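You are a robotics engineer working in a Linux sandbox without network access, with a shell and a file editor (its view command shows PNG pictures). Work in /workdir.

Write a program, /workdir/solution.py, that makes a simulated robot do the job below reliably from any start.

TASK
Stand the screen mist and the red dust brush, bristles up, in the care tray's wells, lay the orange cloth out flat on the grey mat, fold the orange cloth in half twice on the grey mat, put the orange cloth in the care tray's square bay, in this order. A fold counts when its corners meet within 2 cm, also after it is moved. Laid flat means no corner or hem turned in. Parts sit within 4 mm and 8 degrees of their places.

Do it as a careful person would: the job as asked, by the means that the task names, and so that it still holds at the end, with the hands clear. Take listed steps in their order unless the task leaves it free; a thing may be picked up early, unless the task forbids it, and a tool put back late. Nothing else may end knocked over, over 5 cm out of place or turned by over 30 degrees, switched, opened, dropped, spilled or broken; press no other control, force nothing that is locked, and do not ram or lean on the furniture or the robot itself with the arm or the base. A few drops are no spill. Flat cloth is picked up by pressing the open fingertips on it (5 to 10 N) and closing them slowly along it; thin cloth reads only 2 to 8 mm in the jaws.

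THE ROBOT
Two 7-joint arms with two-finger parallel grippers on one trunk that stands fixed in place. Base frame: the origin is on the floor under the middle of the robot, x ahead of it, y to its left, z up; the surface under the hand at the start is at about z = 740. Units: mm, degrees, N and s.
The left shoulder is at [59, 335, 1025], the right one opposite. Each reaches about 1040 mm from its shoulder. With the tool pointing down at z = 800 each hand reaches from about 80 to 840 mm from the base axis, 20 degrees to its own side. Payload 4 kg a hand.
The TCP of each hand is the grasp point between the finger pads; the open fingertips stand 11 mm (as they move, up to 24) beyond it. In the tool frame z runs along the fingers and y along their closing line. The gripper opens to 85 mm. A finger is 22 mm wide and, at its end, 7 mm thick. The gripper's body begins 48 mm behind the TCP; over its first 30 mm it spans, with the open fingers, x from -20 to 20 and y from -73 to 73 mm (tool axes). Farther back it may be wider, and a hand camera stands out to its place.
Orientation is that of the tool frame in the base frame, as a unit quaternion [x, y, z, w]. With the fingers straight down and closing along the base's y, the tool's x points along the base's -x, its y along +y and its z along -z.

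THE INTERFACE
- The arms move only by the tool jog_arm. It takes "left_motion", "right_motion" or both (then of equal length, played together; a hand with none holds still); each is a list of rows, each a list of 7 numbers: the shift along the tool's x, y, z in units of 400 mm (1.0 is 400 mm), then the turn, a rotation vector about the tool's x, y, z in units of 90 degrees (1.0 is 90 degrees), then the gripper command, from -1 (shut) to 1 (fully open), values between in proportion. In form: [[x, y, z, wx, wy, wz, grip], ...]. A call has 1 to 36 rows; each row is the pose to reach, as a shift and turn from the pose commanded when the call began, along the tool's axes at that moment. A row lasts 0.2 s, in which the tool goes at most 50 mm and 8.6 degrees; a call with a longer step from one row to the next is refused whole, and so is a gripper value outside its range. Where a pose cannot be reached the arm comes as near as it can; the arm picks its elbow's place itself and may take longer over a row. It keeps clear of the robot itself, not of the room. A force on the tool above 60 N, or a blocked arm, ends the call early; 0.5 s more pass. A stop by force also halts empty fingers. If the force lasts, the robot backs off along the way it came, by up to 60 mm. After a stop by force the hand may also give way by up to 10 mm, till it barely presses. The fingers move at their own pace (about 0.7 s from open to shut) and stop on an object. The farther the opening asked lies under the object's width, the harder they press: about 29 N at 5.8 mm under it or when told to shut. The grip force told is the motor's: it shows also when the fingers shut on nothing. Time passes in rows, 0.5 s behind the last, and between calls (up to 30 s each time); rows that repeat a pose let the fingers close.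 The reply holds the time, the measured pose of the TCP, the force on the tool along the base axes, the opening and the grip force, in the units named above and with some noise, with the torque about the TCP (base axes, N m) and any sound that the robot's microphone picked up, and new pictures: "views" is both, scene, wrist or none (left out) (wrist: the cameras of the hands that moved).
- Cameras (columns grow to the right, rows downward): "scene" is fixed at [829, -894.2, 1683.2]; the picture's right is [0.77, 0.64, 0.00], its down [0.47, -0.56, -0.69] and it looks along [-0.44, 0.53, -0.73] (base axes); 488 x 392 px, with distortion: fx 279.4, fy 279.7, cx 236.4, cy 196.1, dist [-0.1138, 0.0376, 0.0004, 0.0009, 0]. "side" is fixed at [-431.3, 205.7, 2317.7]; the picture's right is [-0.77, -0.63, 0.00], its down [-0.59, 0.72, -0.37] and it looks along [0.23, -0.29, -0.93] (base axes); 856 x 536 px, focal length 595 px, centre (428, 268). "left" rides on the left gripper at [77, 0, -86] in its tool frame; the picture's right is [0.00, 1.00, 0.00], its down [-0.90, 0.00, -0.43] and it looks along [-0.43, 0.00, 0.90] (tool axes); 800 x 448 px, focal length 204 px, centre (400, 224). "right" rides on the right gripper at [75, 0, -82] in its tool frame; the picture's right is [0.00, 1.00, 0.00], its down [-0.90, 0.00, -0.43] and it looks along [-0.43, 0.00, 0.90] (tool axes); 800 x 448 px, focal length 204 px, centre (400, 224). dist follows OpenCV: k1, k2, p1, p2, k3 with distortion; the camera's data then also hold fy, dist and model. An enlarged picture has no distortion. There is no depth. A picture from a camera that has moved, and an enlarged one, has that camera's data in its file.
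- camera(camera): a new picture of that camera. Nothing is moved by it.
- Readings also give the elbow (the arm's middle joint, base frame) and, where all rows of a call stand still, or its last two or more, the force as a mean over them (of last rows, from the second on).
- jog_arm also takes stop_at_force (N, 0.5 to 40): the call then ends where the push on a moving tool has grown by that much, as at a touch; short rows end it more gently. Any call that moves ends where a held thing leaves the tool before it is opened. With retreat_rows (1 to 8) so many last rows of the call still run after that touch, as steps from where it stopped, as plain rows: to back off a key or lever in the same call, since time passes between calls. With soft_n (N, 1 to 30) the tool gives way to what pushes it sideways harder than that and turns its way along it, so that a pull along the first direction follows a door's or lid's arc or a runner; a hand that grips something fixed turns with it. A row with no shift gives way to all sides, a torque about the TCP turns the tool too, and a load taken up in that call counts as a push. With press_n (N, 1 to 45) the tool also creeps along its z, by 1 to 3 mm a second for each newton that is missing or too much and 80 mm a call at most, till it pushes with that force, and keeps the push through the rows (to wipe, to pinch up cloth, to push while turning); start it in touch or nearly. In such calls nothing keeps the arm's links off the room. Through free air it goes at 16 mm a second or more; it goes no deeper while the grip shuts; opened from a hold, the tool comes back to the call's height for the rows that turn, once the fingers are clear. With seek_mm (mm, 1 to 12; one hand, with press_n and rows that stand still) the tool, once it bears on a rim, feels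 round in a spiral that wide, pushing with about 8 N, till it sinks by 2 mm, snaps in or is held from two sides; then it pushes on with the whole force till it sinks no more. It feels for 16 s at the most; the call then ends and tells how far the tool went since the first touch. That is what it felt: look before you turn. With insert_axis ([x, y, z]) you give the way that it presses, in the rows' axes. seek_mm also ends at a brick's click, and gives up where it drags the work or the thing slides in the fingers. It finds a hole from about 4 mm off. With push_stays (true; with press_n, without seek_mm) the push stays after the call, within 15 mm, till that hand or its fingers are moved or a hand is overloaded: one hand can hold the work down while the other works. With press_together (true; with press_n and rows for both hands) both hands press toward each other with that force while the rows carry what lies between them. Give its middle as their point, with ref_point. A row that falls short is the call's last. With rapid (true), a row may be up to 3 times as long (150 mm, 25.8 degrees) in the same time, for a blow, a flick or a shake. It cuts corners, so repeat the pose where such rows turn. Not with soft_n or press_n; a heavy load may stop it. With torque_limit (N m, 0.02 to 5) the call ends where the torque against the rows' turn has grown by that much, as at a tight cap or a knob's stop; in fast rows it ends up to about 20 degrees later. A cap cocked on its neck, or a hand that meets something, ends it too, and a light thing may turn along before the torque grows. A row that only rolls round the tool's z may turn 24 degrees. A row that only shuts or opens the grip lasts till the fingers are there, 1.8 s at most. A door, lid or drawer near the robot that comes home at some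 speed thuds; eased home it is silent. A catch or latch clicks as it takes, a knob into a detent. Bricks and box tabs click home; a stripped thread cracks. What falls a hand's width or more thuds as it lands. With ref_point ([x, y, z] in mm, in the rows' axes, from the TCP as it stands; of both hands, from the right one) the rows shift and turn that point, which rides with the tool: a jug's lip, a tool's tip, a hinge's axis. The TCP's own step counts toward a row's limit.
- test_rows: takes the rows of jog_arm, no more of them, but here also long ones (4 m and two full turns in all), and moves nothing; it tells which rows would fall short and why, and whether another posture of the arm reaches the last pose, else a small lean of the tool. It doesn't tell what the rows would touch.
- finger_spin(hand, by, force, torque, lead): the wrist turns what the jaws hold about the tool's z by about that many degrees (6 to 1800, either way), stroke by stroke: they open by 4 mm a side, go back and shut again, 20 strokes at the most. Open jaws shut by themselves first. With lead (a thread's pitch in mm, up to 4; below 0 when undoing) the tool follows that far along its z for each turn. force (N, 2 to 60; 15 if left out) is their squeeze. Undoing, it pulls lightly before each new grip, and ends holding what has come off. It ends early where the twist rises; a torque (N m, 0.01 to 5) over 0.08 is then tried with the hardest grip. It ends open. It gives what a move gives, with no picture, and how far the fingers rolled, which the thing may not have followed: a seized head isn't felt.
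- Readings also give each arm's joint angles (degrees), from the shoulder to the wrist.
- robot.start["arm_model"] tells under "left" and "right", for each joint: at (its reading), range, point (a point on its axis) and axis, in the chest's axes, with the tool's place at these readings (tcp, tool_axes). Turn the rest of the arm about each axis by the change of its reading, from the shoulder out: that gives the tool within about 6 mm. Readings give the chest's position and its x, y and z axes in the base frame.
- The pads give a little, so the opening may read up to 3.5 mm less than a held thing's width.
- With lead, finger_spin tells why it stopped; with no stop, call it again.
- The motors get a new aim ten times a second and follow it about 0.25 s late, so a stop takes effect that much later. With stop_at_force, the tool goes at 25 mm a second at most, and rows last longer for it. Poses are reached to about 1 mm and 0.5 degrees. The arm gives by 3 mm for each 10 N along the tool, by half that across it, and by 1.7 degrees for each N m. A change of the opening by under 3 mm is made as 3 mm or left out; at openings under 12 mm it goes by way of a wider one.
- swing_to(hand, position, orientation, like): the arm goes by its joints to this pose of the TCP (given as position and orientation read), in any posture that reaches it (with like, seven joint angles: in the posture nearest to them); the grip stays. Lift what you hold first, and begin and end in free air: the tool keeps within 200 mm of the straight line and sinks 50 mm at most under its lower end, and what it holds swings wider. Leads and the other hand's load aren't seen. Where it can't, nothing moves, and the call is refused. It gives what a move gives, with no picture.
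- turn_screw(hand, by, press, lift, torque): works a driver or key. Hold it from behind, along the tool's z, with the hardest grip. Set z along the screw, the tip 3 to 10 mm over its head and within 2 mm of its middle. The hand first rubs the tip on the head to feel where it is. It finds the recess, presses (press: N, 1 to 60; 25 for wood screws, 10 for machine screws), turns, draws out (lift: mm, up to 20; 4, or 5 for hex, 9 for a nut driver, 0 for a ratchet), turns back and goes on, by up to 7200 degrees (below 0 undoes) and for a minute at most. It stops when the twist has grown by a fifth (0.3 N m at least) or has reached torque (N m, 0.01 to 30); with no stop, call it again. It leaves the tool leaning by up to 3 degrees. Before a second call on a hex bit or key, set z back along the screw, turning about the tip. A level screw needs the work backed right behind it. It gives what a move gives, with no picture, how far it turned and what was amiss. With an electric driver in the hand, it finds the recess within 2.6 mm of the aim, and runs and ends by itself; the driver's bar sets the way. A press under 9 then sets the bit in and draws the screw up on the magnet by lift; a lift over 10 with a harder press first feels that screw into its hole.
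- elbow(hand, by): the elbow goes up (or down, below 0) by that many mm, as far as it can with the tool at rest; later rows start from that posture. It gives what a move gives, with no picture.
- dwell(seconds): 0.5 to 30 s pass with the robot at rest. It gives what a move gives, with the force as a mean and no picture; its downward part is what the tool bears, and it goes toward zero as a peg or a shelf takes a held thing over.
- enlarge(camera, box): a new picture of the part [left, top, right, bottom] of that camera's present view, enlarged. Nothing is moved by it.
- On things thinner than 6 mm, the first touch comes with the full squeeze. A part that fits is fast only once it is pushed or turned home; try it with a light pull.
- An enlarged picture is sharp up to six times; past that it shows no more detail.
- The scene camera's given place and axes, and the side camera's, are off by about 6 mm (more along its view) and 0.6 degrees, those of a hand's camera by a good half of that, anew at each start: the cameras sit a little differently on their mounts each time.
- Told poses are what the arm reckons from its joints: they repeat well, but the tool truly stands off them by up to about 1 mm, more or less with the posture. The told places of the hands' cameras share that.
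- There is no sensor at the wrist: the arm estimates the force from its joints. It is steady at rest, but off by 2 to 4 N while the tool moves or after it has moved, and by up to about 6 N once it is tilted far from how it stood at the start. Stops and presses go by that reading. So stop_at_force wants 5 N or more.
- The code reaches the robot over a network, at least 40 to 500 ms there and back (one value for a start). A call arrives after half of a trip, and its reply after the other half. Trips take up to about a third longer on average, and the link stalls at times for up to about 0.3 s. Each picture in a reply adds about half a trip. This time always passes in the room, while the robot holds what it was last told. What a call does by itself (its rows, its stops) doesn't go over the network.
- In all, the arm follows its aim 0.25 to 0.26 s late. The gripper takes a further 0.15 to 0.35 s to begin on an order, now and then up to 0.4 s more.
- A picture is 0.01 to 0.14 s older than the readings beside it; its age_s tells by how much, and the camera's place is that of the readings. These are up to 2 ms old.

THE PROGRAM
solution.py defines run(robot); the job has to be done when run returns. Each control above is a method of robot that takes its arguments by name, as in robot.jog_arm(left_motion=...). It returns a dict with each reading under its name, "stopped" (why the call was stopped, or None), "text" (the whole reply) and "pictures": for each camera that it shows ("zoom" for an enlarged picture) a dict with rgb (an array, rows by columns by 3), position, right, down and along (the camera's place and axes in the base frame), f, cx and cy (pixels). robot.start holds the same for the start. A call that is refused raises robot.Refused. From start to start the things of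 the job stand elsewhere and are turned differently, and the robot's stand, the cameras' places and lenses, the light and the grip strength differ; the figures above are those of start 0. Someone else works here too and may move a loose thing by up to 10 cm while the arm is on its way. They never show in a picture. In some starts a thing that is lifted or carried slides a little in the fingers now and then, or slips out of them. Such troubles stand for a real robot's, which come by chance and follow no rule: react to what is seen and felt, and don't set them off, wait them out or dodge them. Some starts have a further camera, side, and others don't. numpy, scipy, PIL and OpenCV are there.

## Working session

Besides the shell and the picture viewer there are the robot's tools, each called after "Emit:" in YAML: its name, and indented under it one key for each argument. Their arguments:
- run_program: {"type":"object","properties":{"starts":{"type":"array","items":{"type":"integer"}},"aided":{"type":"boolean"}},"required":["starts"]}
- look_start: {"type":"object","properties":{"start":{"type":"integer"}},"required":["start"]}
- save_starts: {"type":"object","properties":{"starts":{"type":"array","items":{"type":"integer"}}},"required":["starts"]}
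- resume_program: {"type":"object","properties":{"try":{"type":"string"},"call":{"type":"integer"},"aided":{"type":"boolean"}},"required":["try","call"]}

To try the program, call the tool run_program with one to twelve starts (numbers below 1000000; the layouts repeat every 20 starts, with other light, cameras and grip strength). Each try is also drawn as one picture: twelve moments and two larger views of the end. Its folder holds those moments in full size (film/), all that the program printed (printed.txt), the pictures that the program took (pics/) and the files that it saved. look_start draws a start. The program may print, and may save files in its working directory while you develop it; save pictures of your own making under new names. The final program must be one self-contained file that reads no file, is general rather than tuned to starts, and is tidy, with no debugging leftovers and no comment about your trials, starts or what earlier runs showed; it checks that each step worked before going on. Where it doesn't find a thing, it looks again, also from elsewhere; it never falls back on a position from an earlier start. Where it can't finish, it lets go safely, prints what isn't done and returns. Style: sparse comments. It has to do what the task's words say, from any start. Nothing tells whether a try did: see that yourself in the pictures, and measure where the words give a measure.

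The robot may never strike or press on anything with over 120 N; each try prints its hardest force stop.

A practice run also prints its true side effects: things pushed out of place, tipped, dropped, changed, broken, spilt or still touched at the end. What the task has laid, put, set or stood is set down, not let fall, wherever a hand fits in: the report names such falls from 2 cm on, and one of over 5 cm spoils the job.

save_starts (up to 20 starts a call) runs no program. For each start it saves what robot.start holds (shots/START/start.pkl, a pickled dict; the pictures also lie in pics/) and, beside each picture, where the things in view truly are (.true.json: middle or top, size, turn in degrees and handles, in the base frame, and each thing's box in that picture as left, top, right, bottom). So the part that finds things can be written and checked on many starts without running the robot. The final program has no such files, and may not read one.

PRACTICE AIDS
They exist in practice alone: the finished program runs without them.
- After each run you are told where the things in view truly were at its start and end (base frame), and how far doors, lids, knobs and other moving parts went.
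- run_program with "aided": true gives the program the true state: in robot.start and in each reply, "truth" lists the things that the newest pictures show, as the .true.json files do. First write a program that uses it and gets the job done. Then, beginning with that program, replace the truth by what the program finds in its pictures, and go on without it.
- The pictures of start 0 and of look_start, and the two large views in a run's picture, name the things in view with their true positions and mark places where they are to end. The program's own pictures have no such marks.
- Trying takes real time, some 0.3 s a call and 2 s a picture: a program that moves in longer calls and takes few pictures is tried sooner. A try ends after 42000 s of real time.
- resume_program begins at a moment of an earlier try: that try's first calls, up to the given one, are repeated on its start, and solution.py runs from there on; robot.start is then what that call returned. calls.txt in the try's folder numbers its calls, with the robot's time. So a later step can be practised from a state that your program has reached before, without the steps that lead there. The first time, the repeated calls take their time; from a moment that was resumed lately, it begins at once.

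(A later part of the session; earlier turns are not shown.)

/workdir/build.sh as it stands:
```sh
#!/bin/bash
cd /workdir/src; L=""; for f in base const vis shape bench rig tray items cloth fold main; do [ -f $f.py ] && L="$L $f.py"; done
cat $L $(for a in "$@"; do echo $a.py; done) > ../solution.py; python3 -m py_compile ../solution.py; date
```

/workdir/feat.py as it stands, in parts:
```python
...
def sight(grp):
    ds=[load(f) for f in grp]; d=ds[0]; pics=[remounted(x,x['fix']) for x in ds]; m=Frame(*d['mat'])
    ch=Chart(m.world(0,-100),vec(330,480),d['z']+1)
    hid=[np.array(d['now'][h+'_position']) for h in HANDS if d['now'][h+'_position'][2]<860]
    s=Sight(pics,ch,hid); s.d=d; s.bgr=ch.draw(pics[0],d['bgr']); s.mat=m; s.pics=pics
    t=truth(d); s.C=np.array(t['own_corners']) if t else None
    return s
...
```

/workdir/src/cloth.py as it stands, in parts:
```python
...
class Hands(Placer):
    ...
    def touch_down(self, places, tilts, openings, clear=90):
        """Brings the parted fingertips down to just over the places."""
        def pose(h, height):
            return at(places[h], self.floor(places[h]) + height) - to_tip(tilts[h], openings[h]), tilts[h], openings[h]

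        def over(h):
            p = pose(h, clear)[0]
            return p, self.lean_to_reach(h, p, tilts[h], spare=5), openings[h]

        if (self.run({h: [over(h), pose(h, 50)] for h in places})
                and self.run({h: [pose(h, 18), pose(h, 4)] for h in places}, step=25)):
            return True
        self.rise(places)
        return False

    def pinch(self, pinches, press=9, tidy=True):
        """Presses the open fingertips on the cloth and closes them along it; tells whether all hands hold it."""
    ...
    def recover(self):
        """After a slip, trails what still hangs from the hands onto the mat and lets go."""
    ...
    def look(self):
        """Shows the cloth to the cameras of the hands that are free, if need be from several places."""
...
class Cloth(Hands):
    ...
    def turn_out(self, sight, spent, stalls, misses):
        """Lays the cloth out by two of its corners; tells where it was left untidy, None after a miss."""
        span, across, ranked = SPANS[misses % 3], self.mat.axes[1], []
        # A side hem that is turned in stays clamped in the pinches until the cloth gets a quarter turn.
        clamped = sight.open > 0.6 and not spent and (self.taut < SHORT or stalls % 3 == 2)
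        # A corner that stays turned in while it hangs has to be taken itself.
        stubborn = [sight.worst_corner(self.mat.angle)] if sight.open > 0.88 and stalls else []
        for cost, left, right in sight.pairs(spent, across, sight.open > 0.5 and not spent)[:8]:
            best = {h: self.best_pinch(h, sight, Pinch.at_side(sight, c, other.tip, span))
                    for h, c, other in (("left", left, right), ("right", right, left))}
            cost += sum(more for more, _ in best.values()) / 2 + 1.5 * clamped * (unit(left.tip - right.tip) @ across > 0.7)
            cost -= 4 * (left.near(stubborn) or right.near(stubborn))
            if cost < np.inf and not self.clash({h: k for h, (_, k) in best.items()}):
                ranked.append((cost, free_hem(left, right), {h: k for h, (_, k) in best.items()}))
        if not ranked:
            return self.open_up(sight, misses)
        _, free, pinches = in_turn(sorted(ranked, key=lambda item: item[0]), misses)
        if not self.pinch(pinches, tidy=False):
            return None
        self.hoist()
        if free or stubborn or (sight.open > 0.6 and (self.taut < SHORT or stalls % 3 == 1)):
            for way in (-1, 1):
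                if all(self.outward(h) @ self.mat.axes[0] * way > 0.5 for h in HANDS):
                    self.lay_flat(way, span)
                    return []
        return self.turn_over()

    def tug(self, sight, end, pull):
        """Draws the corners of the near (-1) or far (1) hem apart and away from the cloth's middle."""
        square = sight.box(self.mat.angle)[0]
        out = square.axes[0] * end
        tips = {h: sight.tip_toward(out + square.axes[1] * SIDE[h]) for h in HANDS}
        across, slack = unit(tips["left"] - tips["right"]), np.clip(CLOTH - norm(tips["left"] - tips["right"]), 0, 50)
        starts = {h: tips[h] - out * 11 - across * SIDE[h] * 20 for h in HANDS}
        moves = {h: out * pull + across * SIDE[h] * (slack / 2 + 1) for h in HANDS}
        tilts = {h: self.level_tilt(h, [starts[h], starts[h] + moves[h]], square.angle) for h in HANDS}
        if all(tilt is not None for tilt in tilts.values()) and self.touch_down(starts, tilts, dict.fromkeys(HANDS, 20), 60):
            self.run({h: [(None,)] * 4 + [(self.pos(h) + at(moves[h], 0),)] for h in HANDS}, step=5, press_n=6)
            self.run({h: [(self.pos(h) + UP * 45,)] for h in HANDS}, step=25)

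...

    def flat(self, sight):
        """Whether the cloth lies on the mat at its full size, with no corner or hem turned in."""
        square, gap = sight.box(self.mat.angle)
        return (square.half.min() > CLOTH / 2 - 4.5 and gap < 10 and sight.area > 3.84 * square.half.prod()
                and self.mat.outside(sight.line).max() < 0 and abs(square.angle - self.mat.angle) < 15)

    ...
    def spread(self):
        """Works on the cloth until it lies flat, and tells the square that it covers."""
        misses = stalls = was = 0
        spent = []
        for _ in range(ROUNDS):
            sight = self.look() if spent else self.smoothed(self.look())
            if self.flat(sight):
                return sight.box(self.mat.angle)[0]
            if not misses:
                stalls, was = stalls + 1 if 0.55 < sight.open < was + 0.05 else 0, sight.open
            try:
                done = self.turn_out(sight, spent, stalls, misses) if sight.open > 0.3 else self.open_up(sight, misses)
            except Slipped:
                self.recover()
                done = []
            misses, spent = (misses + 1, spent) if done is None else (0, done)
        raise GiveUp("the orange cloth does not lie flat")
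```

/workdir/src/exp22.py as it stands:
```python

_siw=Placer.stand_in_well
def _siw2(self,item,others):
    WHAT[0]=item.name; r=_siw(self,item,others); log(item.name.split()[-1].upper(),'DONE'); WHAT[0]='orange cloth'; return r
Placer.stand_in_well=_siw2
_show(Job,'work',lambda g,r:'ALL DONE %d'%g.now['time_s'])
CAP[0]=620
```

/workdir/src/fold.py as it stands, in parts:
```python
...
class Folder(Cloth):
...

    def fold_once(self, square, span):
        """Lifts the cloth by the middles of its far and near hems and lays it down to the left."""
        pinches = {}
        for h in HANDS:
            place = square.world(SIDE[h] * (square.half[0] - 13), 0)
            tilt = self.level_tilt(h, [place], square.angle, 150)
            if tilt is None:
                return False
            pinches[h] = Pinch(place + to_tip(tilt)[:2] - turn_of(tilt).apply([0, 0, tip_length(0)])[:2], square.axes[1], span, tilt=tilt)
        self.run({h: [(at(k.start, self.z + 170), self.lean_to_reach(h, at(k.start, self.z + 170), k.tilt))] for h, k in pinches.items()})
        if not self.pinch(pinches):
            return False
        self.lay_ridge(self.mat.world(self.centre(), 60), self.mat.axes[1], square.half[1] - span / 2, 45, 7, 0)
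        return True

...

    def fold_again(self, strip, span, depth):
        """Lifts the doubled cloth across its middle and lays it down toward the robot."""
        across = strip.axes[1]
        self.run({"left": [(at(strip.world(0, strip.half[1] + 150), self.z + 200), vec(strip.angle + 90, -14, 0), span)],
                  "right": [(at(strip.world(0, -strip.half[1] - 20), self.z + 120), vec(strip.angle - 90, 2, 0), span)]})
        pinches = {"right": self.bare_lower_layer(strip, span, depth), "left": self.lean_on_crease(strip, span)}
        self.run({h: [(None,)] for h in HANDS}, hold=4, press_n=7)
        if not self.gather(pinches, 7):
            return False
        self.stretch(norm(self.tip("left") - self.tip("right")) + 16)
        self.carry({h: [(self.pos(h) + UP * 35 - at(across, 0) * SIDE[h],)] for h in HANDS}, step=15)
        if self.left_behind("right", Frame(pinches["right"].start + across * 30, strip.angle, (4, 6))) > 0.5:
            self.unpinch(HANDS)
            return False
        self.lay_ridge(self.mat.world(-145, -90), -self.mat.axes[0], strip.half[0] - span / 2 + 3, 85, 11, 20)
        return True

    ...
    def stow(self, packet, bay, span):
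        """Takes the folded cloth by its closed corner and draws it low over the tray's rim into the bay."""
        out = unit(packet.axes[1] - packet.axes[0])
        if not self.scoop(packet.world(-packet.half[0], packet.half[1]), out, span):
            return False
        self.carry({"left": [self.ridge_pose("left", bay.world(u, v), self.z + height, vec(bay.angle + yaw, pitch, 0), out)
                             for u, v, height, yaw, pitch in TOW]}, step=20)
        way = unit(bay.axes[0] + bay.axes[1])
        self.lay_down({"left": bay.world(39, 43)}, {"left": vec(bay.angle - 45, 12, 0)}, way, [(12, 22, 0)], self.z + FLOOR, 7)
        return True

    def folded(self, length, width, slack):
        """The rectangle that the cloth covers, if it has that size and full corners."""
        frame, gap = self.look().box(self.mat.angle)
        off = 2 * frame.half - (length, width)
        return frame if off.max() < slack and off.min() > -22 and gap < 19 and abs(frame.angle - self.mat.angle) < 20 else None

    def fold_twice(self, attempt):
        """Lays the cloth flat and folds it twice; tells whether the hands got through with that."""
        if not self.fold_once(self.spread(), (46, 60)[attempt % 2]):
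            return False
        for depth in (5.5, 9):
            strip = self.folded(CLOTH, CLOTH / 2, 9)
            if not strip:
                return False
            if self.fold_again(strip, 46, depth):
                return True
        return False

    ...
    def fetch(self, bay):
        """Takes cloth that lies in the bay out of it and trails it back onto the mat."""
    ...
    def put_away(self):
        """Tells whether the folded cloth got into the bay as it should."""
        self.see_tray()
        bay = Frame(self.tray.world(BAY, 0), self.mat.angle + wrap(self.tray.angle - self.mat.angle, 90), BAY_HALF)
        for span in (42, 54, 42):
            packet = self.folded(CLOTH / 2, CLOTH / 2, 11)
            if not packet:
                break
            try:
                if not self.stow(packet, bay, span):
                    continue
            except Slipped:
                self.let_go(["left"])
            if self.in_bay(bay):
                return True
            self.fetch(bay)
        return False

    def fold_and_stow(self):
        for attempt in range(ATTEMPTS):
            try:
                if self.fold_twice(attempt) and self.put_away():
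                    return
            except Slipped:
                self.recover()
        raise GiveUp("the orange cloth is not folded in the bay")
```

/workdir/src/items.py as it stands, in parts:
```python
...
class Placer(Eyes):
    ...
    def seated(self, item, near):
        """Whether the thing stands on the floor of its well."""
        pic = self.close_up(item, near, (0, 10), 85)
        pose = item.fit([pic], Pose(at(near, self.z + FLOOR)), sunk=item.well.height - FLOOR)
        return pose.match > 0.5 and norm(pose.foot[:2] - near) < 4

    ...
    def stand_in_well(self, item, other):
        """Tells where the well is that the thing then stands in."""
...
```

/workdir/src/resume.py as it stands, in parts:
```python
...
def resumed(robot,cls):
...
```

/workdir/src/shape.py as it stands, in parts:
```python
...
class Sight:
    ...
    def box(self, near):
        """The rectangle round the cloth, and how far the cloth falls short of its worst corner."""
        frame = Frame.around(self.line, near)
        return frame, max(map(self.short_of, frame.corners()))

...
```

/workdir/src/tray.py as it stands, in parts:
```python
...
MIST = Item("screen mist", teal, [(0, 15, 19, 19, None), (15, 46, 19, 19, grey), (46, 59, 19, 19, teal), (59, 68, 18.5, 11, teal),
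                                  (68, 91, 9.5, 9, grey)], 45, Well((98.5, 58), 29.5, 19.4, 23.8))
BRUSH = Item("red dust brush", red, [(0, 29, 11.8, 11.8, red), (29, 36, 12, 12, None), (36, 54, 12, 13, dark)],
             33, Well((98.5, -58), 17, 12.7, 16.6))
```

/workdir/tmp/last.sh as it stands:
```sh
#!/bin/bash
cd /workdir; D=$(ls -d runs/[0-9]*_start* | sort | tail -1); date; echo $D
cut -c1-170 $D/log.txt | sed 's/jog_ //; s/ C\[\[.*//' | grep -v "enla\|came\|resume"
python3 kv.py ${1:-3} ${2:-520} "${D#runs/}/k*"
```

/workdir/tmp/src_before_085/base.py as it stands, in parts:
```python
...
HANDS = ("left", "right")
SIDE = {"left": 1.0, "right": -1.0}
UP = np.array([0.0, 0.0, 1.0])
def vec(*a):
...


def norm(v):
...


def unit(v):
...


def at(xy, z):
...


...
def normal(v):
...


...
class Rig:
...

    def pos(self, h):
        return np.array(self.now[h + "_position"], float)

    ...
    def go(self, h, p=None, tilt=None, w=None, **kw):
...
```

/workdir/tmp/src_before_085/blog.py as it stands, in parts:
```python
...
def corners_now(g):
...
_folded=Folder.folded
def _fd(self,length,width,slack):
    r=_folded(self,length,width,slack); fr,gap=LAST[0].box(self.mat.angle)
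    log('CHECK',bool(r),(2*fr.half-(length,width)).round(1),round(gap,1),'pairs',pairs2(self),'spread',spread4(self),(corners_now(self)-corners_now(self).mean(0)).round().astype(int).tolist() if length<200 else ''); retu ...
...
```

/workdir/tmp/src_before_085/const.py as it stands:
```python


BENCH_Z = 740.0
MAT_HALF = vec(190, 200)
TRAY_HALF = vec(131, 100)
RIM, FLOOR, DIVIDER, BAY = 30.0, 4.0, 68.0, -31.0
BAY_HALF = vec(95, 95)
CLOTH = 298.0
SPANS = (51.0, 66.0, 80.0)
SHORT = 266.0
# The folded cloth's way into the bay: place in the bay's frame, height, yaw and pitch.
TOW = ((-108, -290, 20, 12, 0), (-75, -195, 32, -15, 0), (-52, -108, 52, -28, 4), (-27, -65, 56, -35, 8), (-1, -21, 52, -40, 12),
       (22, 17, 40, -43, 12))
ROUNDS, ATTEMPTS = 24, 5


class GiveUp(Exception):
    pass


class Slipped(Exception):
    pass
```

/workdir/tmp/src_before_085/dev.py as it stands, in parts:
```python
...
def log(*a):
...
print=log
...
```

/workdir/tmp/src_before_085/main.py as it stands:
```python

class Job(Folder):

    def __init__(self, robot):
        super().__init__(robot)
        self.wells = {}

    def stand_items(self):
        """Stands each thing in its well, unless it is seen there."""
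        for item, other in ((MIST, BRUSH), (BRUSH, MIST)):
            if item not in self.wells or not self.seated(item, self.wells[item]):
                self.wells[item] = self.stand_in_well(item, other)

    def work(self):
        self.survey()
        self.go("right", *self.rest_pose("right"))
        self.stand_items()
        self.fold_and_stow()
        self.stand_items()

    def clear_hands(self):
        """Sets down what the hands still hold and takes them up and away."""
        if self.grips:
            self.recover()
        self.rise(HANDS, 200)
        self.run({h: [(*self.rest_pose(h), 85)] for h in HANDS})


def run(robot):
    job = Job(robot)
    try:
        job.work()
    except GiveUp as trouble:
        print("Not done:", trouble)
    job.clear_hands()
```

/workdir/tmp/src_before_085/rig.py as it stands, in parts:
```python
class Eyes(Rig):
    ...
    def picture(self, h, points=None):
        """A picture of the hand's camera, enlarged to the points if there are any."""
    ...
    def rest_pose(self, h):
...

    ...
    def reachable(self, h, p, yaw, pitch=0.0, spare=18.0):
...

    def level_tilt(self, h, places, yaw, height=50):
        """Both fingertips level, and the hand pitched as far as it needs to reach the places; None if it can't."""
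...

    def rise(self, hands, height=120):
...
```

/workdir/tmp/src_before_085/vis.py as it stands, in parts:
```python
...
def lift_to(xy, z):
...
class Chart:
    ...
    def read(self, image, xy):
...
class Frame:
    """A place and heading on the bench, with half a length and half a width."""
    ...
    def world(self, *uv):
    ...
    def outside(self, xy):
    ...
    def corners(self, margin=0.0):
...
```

View /workdir/tmp/a.png

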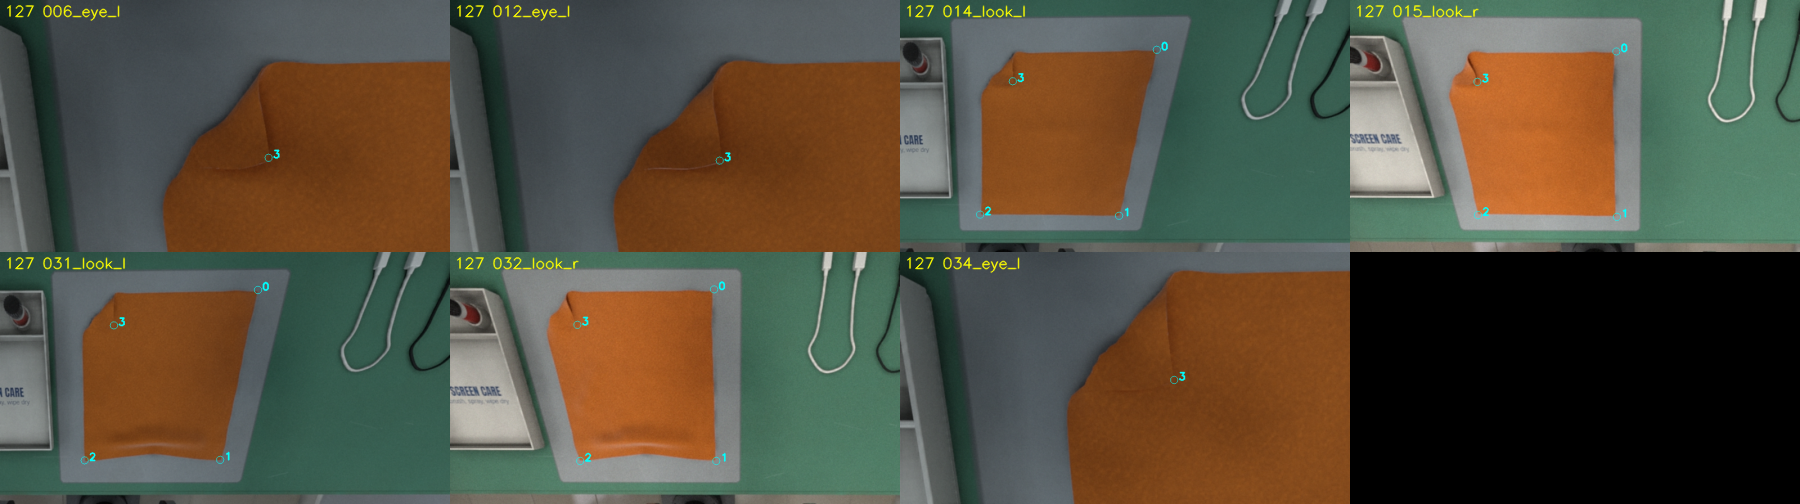

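```bash
cd /workdir && cat > src/exp44.py <<'E'

def run(robot):
    g=resumed(robot,Folder)
    g.tray=Frame(g.mat.world(20,310),0,TRAY_HALF)
    def eye():
        c=corners_now(g)[3]
        p=at(c[:2]-vec(90,30),g.z+150); g.go('right',p,g.reachable('right',p,0,10),85)
        g.picture('right',lift_to(Frame(c[:2]-vec(20,10),0,(60,60)).corners(),g.z))
    # drag the flap's tip outward over the fold
    out=unit(vec(1,0.6)); t=vec(0,0,0); t=g.level_tilt('right',[vec(770,90)],20); log(t)
    g.run({'left':[(at(vec(480,160),g.z+200),(0,0),40)]})
    g.touch_down({'right':vec(700,40),'left':vec(490,70)},{'right':t,'left':vec(0,0,0)},{'right':0,'left':0},60)
    g.go('left',hold=4,press_n=20,push_stays=True)
    g.run({'right':[(None,)]*4+[(g.pos('right')+at(out,0)*75,)]},step=5,press_n=4)
    g.run({h:[(g.pos(h)+UP*45,)] for h in HANDS},step=25)
    eye()
    for press in(15,30):
        c=corners_now(g); way=unit(c[3,:2]-c[2,:2]); inn=-normal(way); log('HEM',norm(c[3]-c[2]))
        st={'right':c[3,:2]-way*9+inn*8,'left':c[2,:2]+way*25+inn*8}
        g.touch_down(st,{'right':t,'left':vec(0,0,0)},{'right':0,'left':0},60)
        g.run({h:[(None,)] for h in HANDS},hold=5,press_n=press)
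        g.run({h:[(g.pos(h)-at(way,0)*SIDE[h]*28,)] for h in HANDS},step=3,press_n=press)
        c=corners_now(g); log('HEM',norm(c[3]-c[2]))
        g.run({h:[(g.pos(h)+UP*55,)] for h in HANDS},step=25)
        eye(); c=corners_now(g); log('HEM',norm(c[3]-c[2]))
        if norm(c[3]-c[2])>285: break
E
./build.sh dev blog resume exp44 guard
```

```text
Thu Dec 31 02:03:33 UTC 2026
```

Emit:
resume_program:
  try: "084_start127"
  call: 181
  aided: true

```text
start 127: the program ran to its end; ended at 380 s after 22 calls; force stops 0; side effects: none; picture: runs/090_start127/film.png
truly, at the start (base frame, mm): screen mist middle [444.0, 254.0, 785.0], turned 36.0 degrees; red dust brush middle [468.0, 188.0, 768.0], turned 24.0 degrees; orange cloth middle [524.0, -261.0, 758.0], its own corners [[550.0, -269.0, 749.0], [546.0, -350.0, 741.0], [525.0, -241.0, 768.0], [588.0, -169.0, 741.0]], 29% lying open; grey mat top [618.0, -45.0, 740.0], turned -90.0 degrees; care tray's square bay top [607.0, 265.0, 744.0], turned -90.0 degrees; care tray middle [638.0, 265.0, 755.0], turned -90.0 degrees
truly, at the end (base frame, mm): screen mist middle [737.0, 323.0, 789.0], turned 36.0 degrees; red dust brush middle [737.0, 208.0, 772.0], turned 24.0 degrees; orange cloth middle [635.0, -29.0, 741.0], its own corners [[777.0, -185.0, 741.0], [479.0, -163.0, 741.0], [489.0, 122.0, 741.0], [746.0, 57.0, 741.0]], 96% lying open; grey mat top [618.0, -45.0, 740.0], turned -90.0 degrees; care tray's square bay top [607.0, 265.0, 744.0], turned -90.0 degrees; care tray middle [638.0, 265.0, 755.0], turned -90.0 degrees; microscope work board middle [858.0, -15.0, 511.0], turned -90.0 degrees
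```

```bash
cd /workdir && tmp/last.sh 3 600 | grep -v "carry\|unpinch"
```

```text
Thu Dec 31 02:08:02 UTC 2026
runs/090_start127
[20. 22.  0.]
#1 342.8s/4 run | l [480,160,939] [0,0,0] w40.5 F[-1,-1,0]
#2 346.3s/12 touch_down | l [490,69,814] [0,0,0] w0.0 F[0,0,2] | r [700,40,816] [20,22,0] w0.0 F[0,0,0]
#3 347.6s/17 touch_down | l [490,70,767] [0,0,0] w0.0 F[0,1,2] | r [701,41,770] [20,22,0] w0.0 F[0,-2,1]
#4 349.3s/29 run | l [490,70,765] [0,0,0] w0.0 F[-8,5,22] T-0.08 r-0.1
#5 354.0s/74 run | r [766,79,767] [20,22,0] w0.0 F[-1,-1,1] T0.02 r0.1
#6 355.9s/82 run | l [490,70,798] [0,0,0] w0.0 F[-2,0,-1] | r [767,80,811] [20,22,0] w0.0 F[1,-2,1]
#7 357.4s/85 eye | r [644,28,890] [0,10,0] w85.2 F[0,0,0]
HEM 273.95437576355664
#9 359.3s/90 touch_down | l [488,94,813] [0,0,0] w0.0 F[-1,1,0] | r [726,53,816] [20,22,0] w0.0 F[-1,0,1]
#10 360.6s/95 touch_down | l [489,95,767] [0,0,0] w0.0 F[0,0,0] | r [726,51,769] [20,22,0] w0.0 F[0,-2,0]
#11 362.6s/111 run | l [490,95,765] [0,0,0] w0.0 F[-4,2,15] T0.09 r-0.1 | r [730,55,768] [20,22,0] w0.0 F[-7,-3,17] T-0.24 r0.3
#12 365.3s/136 run | l [471,97,765] [0,1,0] w0.0 F[10,-1,14] T-0.05 r-0.5 | r [753,54,767] [20,22,1] w0.0 F[-10,-1,10] T-0.01 r0.8
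HEM 283.7833680820636
#13 366.6s/146 run | l [464,100,809] [0,0,0] w0.0 F[0,1,-1] | r [757,49,813] [20,22,0] w0.0 F[0,-1,0]
#14 367.9s/149 eye | r [651,24,890] [0,10,0] w85.2 F[-1,0,0]
HEM 267.5256997000475
HEM 267.5256997000475
#16 369.9s/153 touch_down | l [503,103,814] [0,0,0] w0.0 F[0,0,0] | r [731,49,814] [20,21,0] w0.0 F[0,0,1]
#17 371.4s/157 touch_down | l [504,103,767] [0,0,0] w0.0 F[-1,0,1] | r [732,50,770] [20,22,0] w0.0 F[0,-1,1]
#18 373.2s/170 run | l [504,103,765] [0,0,0] w0.0 F[-8,6,30] T-0.14 r-0.1 | r [742,55,767] [20,23,0] w0.0 F[-11,-5,33] T0.07 r0.1
#19 376.0s/195 run | l [499,104,765] [0,3,-1] w0.0 F[22,-1,27] T-0.28 r-1.3 | r [765,55,767] [20,22,1] w0.0 F[-14,2,22] T0.30 r0.6
HEM 289.6653241242382
#20 377.2s/205 run | l [479,109,797] [0,0,0] w0.0 F[0,0,0] | r [768,46,802] [20,22,0] w0.0 F[0,-1,1]
#21 379.3s/209 eye | r [656,27,889] [0,10,0] w84.8 F[0,0,0]
HEM 265.09243670840556
```

View /workdir/tmp/a.png

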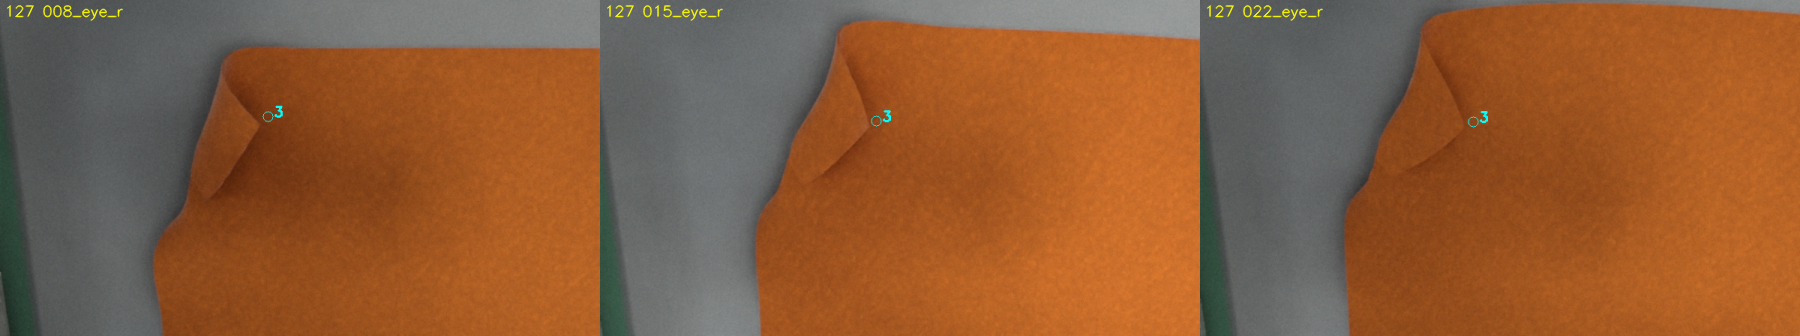

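```bash
cd /workdir && for f in runs/0{69,70,71,84}_start*/log.txt; do python3 - "$f" <<'E'
import sys,re
f=sys.argv[1]; out=[]; w=''
for l in open(f):
    if 'gather<fold_again' in l: w='/'.join(re.findall(r' w([\d.]+)',l))
    if l.startswith('>> fold_once'): out.append('F1'+l.split()[-1][0])
    if l.startswith('>> left_behind'): out.append(f'[w{w} lb{l.split()[-1]}]')
    if l.startswith('>> fold_again'): out.append('F2'+l.split()[-1][0])
    m=re.match(r'CHECK (\w)\w+ \[(.*?)\] ([\d.]+) pairs (\[.*?\]) spread (\d+)',l)
    if m: out.append(f"{m[1]}({'/'.join(m[2].split())} g{float(m[3]):.0f} "+(f"p{m[4]}" if int(m[5])>200 else f"s{m[5]}")+')')
    if l.startswith('BAY'): out.append('BAY'+l[4]+' s'+re.search(r'spread (\d+)',l)[1])
if out: print(f[5:-8],' '.join(out).replace(', ',','))
E
done
```

```text
069_start61 [w1.9/1.9 lb0.0]
070_start82 F1T T(-1.7/0.2 g4 p[2,1])
070_start83 F1T T(4.8/1. g5 p[4,29]) [w2.0/1.5 lb0.88] F2F F(-50.4/0.2 g9 p[4,28])
070_start84 F1T T(0.7/-0.7 g7 p[1,4]) [w2.0/2.8 lb0.0] F2T T(4./1. g11 s12) BAYF s10
070_start85 F1T T(1.2/-1.5 g5 p[8,7]) [w1.9/2.9 lb0.0] F2T T(3.9/2. g13 s9) BAYF s32
070_start87 F1T T(0.5/-1.2 g5 p[1,1]) [w2.0/3.2 lb0.12] F2T T(3.1/0.2 g11 s13) BAYT s15
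070_start88 F1T T(0.8/-1.3 g6 p[3,5]) [w1.9/1.6 lb0.0] F2T F(6./11. g20 s41)
070_start91 F1T T(1./-0.2 g6 p[5,6]) [w1.6/2.6 lb0.0] F2T F(6.2/-4.1 g24 s23)
071_start102 F1T T(-0.9/-1.7 g6 p[3,3]) [w2.6/3.5 lb0.0] F2T T(4.3/2.3 g13 s13) BAYF s22 F(32.6/70.2 g80 s192)
071_start103 F1T T(2.7/-0.4 g10 p[6,3]) [w1.7/3.6 lb0.0] F2T F(7./10.3 g23 s17)
071_start104 F1T T(1.1/-1.7 g7 p[5,1]) [w1.9/3.1 lb0.0] F2T T(7.8/-0.2 g11 s14) BAYF s28 F(32.5/75.2 g93 p[156,80])
071_start105 F1T T(-0.7/-0.4 g4 p[4,1]) [w2.3/2.9 lb0.0] F2T T(6./-0. g11 s8) BAYF s13 F(-0.7/112.8 g47 p[88,8]) F1T T(1.9/-1.2 g8 p[2,7]) [w2.3/3.2 lb0.0] F2T
071_start112 F1T T(1.1/2. g6 p[3,1]) [w2.8/3.2 lb0.01] F2T T(4.2/0.9 g8 s11) BAYF s53 F(19.8/95.4 g71 p[151,63])
071_start113 F1T T(-1.4/-1.5 g8 p[8,1]) [w2.5/2.5 lb0.0] F2T T(8.1/-1.6 g11 s21) BAYT s25
071_start114 F1T T(0./-2. g4 p[1,1]) [w2.1/3.1 lb0.0] F2T T(5./1.4 g12 s12) BAYF s56
071_start116 F1T T(0.7/1.5 g5 p[4,11]) [w2.3/2.3 lb0.0] F2T T(7./-5.7 g10 s20) BAYF s22
071_start86 F1T T(2./-0.2 g4 p[4,5]) [w1.4/2.5 lb0.0] F2T F(6./-2.4 g21 s18)
071_start89 F1T T(1.2/-1.1 g5 p[2,9]) [w0.8/2.4 lb0.02] F2T F(4.2/3.7 g26 s18)
084_start120 F1T T(-0.2/0.4 g4 p[1,2]) [w2.4/2.4 lb0.97] F2F F(-33.5/0.4 g16 p[1,24]) F1T F(39.3/-0. g45 p[46,73])
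084_start122 F1T T(1./-0.2 g5 p[10,8]) [w1.9/5.7 lb0.09] F2T T(3./0.3 g14 s13) BAYT s15
084_start123 F1T T(1.2/-1.1 g7 p[12,3]) [w2.0/2.4 lb0.3] F2T F(4.7/-1.9 g22 s15)
084_start125 F1T T(2./-0.6 g5 p[3,2]) [w1.9/2.5 lb0.45] F2T T(5./2.9 g13 s15) BAYT s12
084_start128 F1T T(2.4/-3.8 g17 p[10,5]) [w2.0/2.0 lb0.52] F2F F(-60.1/-3.8 g9 p[10,10])
084_start135 F1T T(0.6/2.2 g9 p[5,1]) [w2.1/2.9 lb0.64] F2F F(-60.3/2.1 g8 p[11,14]) F1F
084_start137 F1T T(-0.9/3.7 g10 p[2,2]) [w1.9/3.5 lb0.32] F2T T(3.9/1.3 g15 s9) BAYT s9
084_start139 F1T T(5.1/1. g15 p[6,6]) [w4.5/1.6 lb0.39] F2T T(6.6/1.3 g10 s17) BAYT s9
```

```bash
cd /workdir && python3 - <<'E'
def edit(p,*pairs):
    s=open(p).read()
    for a,b in pairs:
        assert s.count(a)==1,(p,a,s.count(a))
        s=s.replace(a,b)
    open(p,'w').write(s)
edit('src/const.py',("ROUNDS, ATTEMPTS = 24, 5","PATIENCE = 1700.0"),
 ("(-27, -65, 56, -35, 8), (-1, -21, 52, -40, 12),\n       (22, 17, 40, -43, 12))","(-28, -63, 56, -35, 8), (-3, -17, 52, -40, 12),\n       (20, 22, 40, -43, 12))"))
edit('src/cloth.py',
 ("if sight.open > 0.88 and stalls else []","if sight.open > 0.88 and stalls and stalls % 2 == 0 else []"),
 ("""        if all(tilt is not None for tilt in tilts.values()) and self.touch_down(starts, tilts, dict.fromkeys(HANDS, 20), 60):
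""","""        free = all(tilts[h] is not None and self.tray.outside(starts[h] + moves[h]) > 32 for h in HANDS)
        if free and self.touch_down(starts, tilts, dict.fromkeys(HANDS, 20), 60):
"""),
 ("    def flat(self, sight):","    def flat(self, sight, blunt=10):"),
 ("and gap < 10 and sight.area","and gap < blunt and sight.area"),
 ("        for _ in range(ROUNDS):\n","        while self.time_left() > 0:\n"),
 ("            if self.flat(sight):\n                return sight.box","            if self.flat(sight, 10 if stalls < 3 else 17):\n                return sight.box"))
edit('src/base.py',("    def pos(self, h):","""    def time_left(self):
        return PATIENCE - self.now["time_s"]

    def pos(self, h):"""))
edit('src/fold.py',
 ("""    def fold_once(self, square, span):""","""    def fold_once(self, square, span=46):"""),
 ("""    def fold_again(self, strip, span, depth):""","""    def fold_again(self, strip, depth, span=46):"""),
 ("bay.world(39, 43)","bay.world(37, 48)"),
 ("""    def folded(self, length, width, slack):
        \"\"\"The rectangle that the cloth covers, if it has that size and full corners.\"\"\"
        frame, gap = self.look().box(self.mat.angle)
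        off = 2 * frame.half - (length, width)
        return frame if off.max() < slack and off.min() > -22 and gap < 19 and abs(frame.angle - self.mat.angle) < 20 else None
""","""    def folded(self, length, width):
        \"\"\"The rectangle that the cloth covers, if it has that size and full corners.\"\"\"
        frame, gap = self.look().box(self.mat.angle)
        off = 2 * frame.half - (length, width)
        fault = max(off.max() / 9, np.ptp(off) / 9, -off.min() / 22, gap / 19, abs(frame.angle - self.mat.angle) / 20)
        return frame if fault < (1 if self.time_left() > 200 else 1.4) else None
"""),
 ("def fold_twice(self, attempt):","def fold_twice(self):"),
 ("self.fold_once(self.spread(), (46, 60)[attempt % 2])","self.fold_once(self.spread())"),
 ("self.folded(CLOTH, CLOTH / 2, 9)","self.folded(CLOTH, CLOTH / 2)"),
 ("self.fold_again(strip, 46, depth)","self.fold_again(strip, depth)"),
 ("self.folded(CLOTH / 2, CLOTH / 2, 11)","self.folded(CLOTH / 2, CLOTH / 2)"),
 ("""                return True
            self.fetch(bay)
""","""                return True
            if self.time_left() < 150:
                raise GiveUp("the orange cloth did not come to lie neatly in the bay")
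            self.fetch(bay)
"""),
 ("""        for attempt in range(ATTEMPTS):
            try:
                if self.fold_twice(attempt) and self.put_away():
                    return
            except Slipped:
                self.recover()
        raise GiveUp("the orange cloth is not folded in the bay")""","""        while self.time_left() > 0:
            try:
                if self.fold_twice() and self.put_away():
                    return
            except Slipped:
                self.recover()
        raise GiveUp("the folds did not come out even")"""))
open('src/main.py','w').write('''

class Job(Folder):

    def __init__(self, robot):
        super().__init__(robot)
        self.wells = {}
        self.steps = [("find the mat", self.survey),
                      ("stand the screen mist in its well", lambda: self.stand(MIST, BRUSH)),
                      ("stand the dust brush in its well", lambda: self.stand(BRUSH, MIST)),
                      ("fold the cloth and put it in the bay", self.fold_and_stow),
                      ("see that the screen mist still stands", lambda: self.stand(MIST, BRUSH)),
                      ("see that the dust brush still stands", lambda: self.stand(BRUSH, MIST))]

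    def stand(self, item, other):
        """Stands the thing in its well, unless it is seen there."""
        self.go("right", *self.rest_pose("right"))
        if item not in self.wells or not self.seated(item, self.wells[item]):
            self.wells[item] = self.stand_in_well(item, other)

    def work(self):
        while self.steps:
            self.steps[0][1]()
            del self.steps[0]

    def clear_hands(self):
        """Sets down what the hands still hold and takes them up and away."""
        if self.grips:
            self.recover()
        self.rise(HANDS, 200)
        self.run({h: [(*self.rest_pose(h), 85)] for h in HANDS})


def run(robot):
    job = Job(robot)
    try:
        job.work()
    except (GiveUp, robot.Refused) as trouble:
        print(f"Stopped: {trouble}. Not done: {'; '.join(name for name, _ in job.steps)}.")
    job.clear_hands()
''')
edit('src/blog.py',("def _fd(self,length,width,slack):\n    r=_folded(self,length,width,slack)","def _fd(self,length,width):\n    r=_folded(self,length,width)"))
edit('src/exp22.py',("CAP[0]=620","CAP[0]=1000"))
E
cat src/t.py; ./build.sh dev blog t; (CLOTH=flat NH=8 timeout 280 python3 mock.py 14; tail -5 tmp/mock14/log.txt | cut -c1-200) & (W=2 timeout 280 python3 mock.py 2; tail -5 tmp/mock2/log.txt | cut -c1-200); wait
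```

```text
def run(robot):
    import builtins; P=builtins.print
    g=Job(robot); g.survey(); m=g.mat; g.see_tray(); bay=Frame(m.world(-11,310),m.angle,(95,95))
    s=g.look(); s=g.look()
    P('slant'); g.taut=250; g.turn_out(s,[],0,0); P('way'); g.turn_out(s,[],0,0); P('look'); g.look()
    Folder.left_behind=lambda *a:0; P('fold2',g.fold_again(Frame(m.world(g.centre(),3),0,(149,75)),46,5))
    P('stow',g.stow(Frame(m.world(-70,-90),0,(75,75)),bay,52)); P(g.in_bay(bay)); g.fetch(bay); P(g.put_away())
    g.clear_hands()
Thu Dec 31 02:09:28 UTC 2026
start 2
start 14
#1 8s/0 swin swing<survey | l [470,260,1070] [0,12,0] w85.0 F[0,0,0] C[[448,-248,741],[458,-343,741],[440,-263,787],[493,-160,741]] 0.26
#2 16s/0 swin swing<survey | r [470,-260,1070] [0,12,0] w85.0 F[0,0,0] C[[448,-248,741],[458,-343,741],[440,-263,787],[493,-160,741]] 0.26
#3 16.9s/0 jog_ survey | l [470,260,1070] [0,12,0] w85.0 F[0,0,0] | r [470,-260,1070] [0,12,0] w85.0 F[0,0,0]
#1 8s/0 swin swing<survey | l [470,260,1070] [0,12,0] w85.0 F[0,0,0] C[[624,-288,741],[608,-381,741],[676,-292,782],[683,-174,741]] 0.22
#2 16s/0 swin swing<survey | r [470,-260,1070] [0,12,0] w85.0 F[0,0,0] C[[624,-288,741],[608,-381,741],[676,-292,782],[683,-174,741]] 0.22
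#3 16.9s/0 jog_ survey | l [470,260,1070] [0,12,0] w85.0 F[0,0,0] | r [470,-260,1070] [0,12,0] w85.0 F[0,0,0]Traceback (most recent call last):
  File "/workdir/mock.py", line 82, in <module>
    ns=runpy.run_path('/workdir/solution.py'); print('start',k); r=Robot(int(k),ns); ns['run'](r); print('sim time',round(r.t))
                                                                                     ~~~~~~~~~^^^
  File "/workdir/solution.py", line 1833, in run
    g=Job(robot); g.survey(); m=g.mat; g.see_tray(); bay=Frame(m.world(-11,310),m.angle,(95,95))
                  ~~~~~~~~^^
  File "/workdir/solution.py", line 630, in survey
    views += [(h, self.raw_picture(h)) for h in HANDS]
                  ~~~~~~~~~~~~~~~~^^^
  File "/workdir/solution.py", line 559, in raw_picture
    return self.call("camera", camera=h)["pictures"][h]
           ~~~~~~~~~^^^^^^^^^^^^^^^^^^^^
  File "/workdir/solution.py", line 1716, in _logged
    r=_call(self,name,**kw)
  File "/workdir/solution.py", line 124, in call
    reply = getattr(self.robot, name)(**kw)
  File "/workdir/mock.py", line 75, in camera
    def camera(s,camera): return s.reply({camera:s.render(camera,204.5,400,224)})
                                                 ~~~~~~~~^^^^^^^^^^^^^^^^^^^^^^
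  File "/workdir/mock.py", line 73, in render
    for t,l in it.paint(p,ns['Pose'](ft),(it.well.height-4)*(abs(ft[2]-744)<2)).items(): im[l>127]={'teal':(30,100,105),'grey':(190,190,190),'red':(90,30,25),'black':(38,38,38)}[t.__name__]
                                                                                                   ~~~~~~~~~~~~~~~~~~~~~~~~~~~~~~~~~~~~~~~~~~~~~~~~~~~~~~~~~~~~~~~~~~~~~~~~~~~~~~^^^^^^^^^^^^
KeyError: 'dark'
Traceback (most recent call last):
  File "/workdir/mock.py", line 82, in <module>
    ns=runpy.run_path('/workdir/solution.py'); print('start',k); r=Robot(int(k),ns); ns['run'](r); print('sim time',round(r.t))
                                                                                     ~~~~~~~~~^^^
  File "/workdir/solution.py", line 1833, in run
    g=Job(robot); g.survey(); m=g.mat; g.see_tray(); bay=Frame(m.world(-11,310),m.angle,(95,95))
                  ~~~~~~~~^^
  File "/workdir/solution.py", line 630, in survey
    views += [(h, self.raw_picture(h)) for h in HANDS]
                  ~~~~~~~~~~~~~~~~^^^
  File "/workdir/solution.py", line 559, in raw_picture
    return self.call("camera", camera=h)["pictures"][h]
           ~~~~~~~~~^^^^^^^^^^^^^^^^^^^^
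  File "/workdir/solution.py", line 1716, in _logged
    r=_call(self,name,**kw)
  File "/workdir/solution.py", line 124, in call
    reply = getattr(self.robot, name)(**kw)
  File "/workdir/mock.py", line 75, in camera
    def camera(s,camera): return s.reply({camera:s.render(camera,204.5,400,224)})
                                                 ~~~~~~~~^^^^^^^^^^^^^^^^^^^^^^
  File "/workdir/mock.py", line 73, in render
    for t,l in it.paint(p,ns['Pose'](ft),(it.well.height-4)*(abs(ft[2]-744)<2)).items(): im[l>127]={'teal':(30,100,105),'grey':(190,190,190),'red':(90,30,25),'black':(38,38,38)}[t.__name__]
                                                                                                   ~~~~~~~~~~~~~~~~~~~~~~~~~~~~~~~~~~~~~~~~~~~~~~~~~~~~~~~~~~~~~~~~~~~~~~~~~~~~~~^^^^^^^^^^^^
KeyError: 'dark'
```

```bash
cd /workdir && sed -i "s/'black':(38,38,38)/'dark':(38,38,38)/" mock.py && sed -i 's/(149,75)),46,5)/(149,75)),5)/' src/t.py && ./build.sh dev blog t; (CLOTH=flat NH=8 timeout 280 python3 mock.py 14; tail -2 tmp/mock14/log.txt | cut -c1-200); ./build.sh dev blog exp22; (W=2 timeout 250 python3 mock.py 2; grep "DONE\|Stopped" tmp/mock2/log.txt; tail -2 tmp/mock2/log.txt | cut -c1-200); ./build.sh dev blog exp22 guard
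```

```text
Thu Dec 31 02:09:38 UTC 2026
start 14
slant
way
look
fold2 True
stow True
False
False
sim time 171
#94 169.3s/11 jog_ rise<clear_hands | l [628,145,1061] [0,8,0] w85.0 F[0,0,0] | r [628,-185,1061] [0,8,0] w85.0 F[0,0,0] C[[624,-288,741],[608,-381,741],[676,-292,782],[683,-174,741]] 0.22
#95 171.0s/11 jog_ clear_hands | l [470,260,1070] [0,12,0] w85.0 F[0,0,0] | r [470,-260,1070] [0,12,0] w85.0 F[0,0,0] C[[624,-288,741],[608,-381,741],[676,-292,782],[683,-174,741]] 0.22
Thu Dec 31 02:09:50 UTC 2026
start 2
sim time 1004
MIST DONE
BRUSH DONE
Stopped: cap. Not done: fold the cloth and put it in the bay; see that the screen mist still stands; see that the dust brush still stands.
#550 1002.5s/36 jog_ rise<clear_hands | l [428,65,1061] [0,8,0] w85.0 F[0,0,0] | r [478,-265,941] [0,0,0] w50.0 F[0,0,0] C[[448,-248,741],[458,-343,741],[440,-263,787],[493,-160,741]] 0.26
#551 1004.2s/36 jog_ clear_hands | l [470,260,1070] [0,12,0] w85.0 F[0,0,0] | r [470,-260,1070] [0,12,0] w85.0 F[0,0,0] C[[448,-248,741],[458,-343,741],[440,-263,787],[493,-160,741]] 0.26
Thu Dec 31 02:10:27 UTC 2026
```

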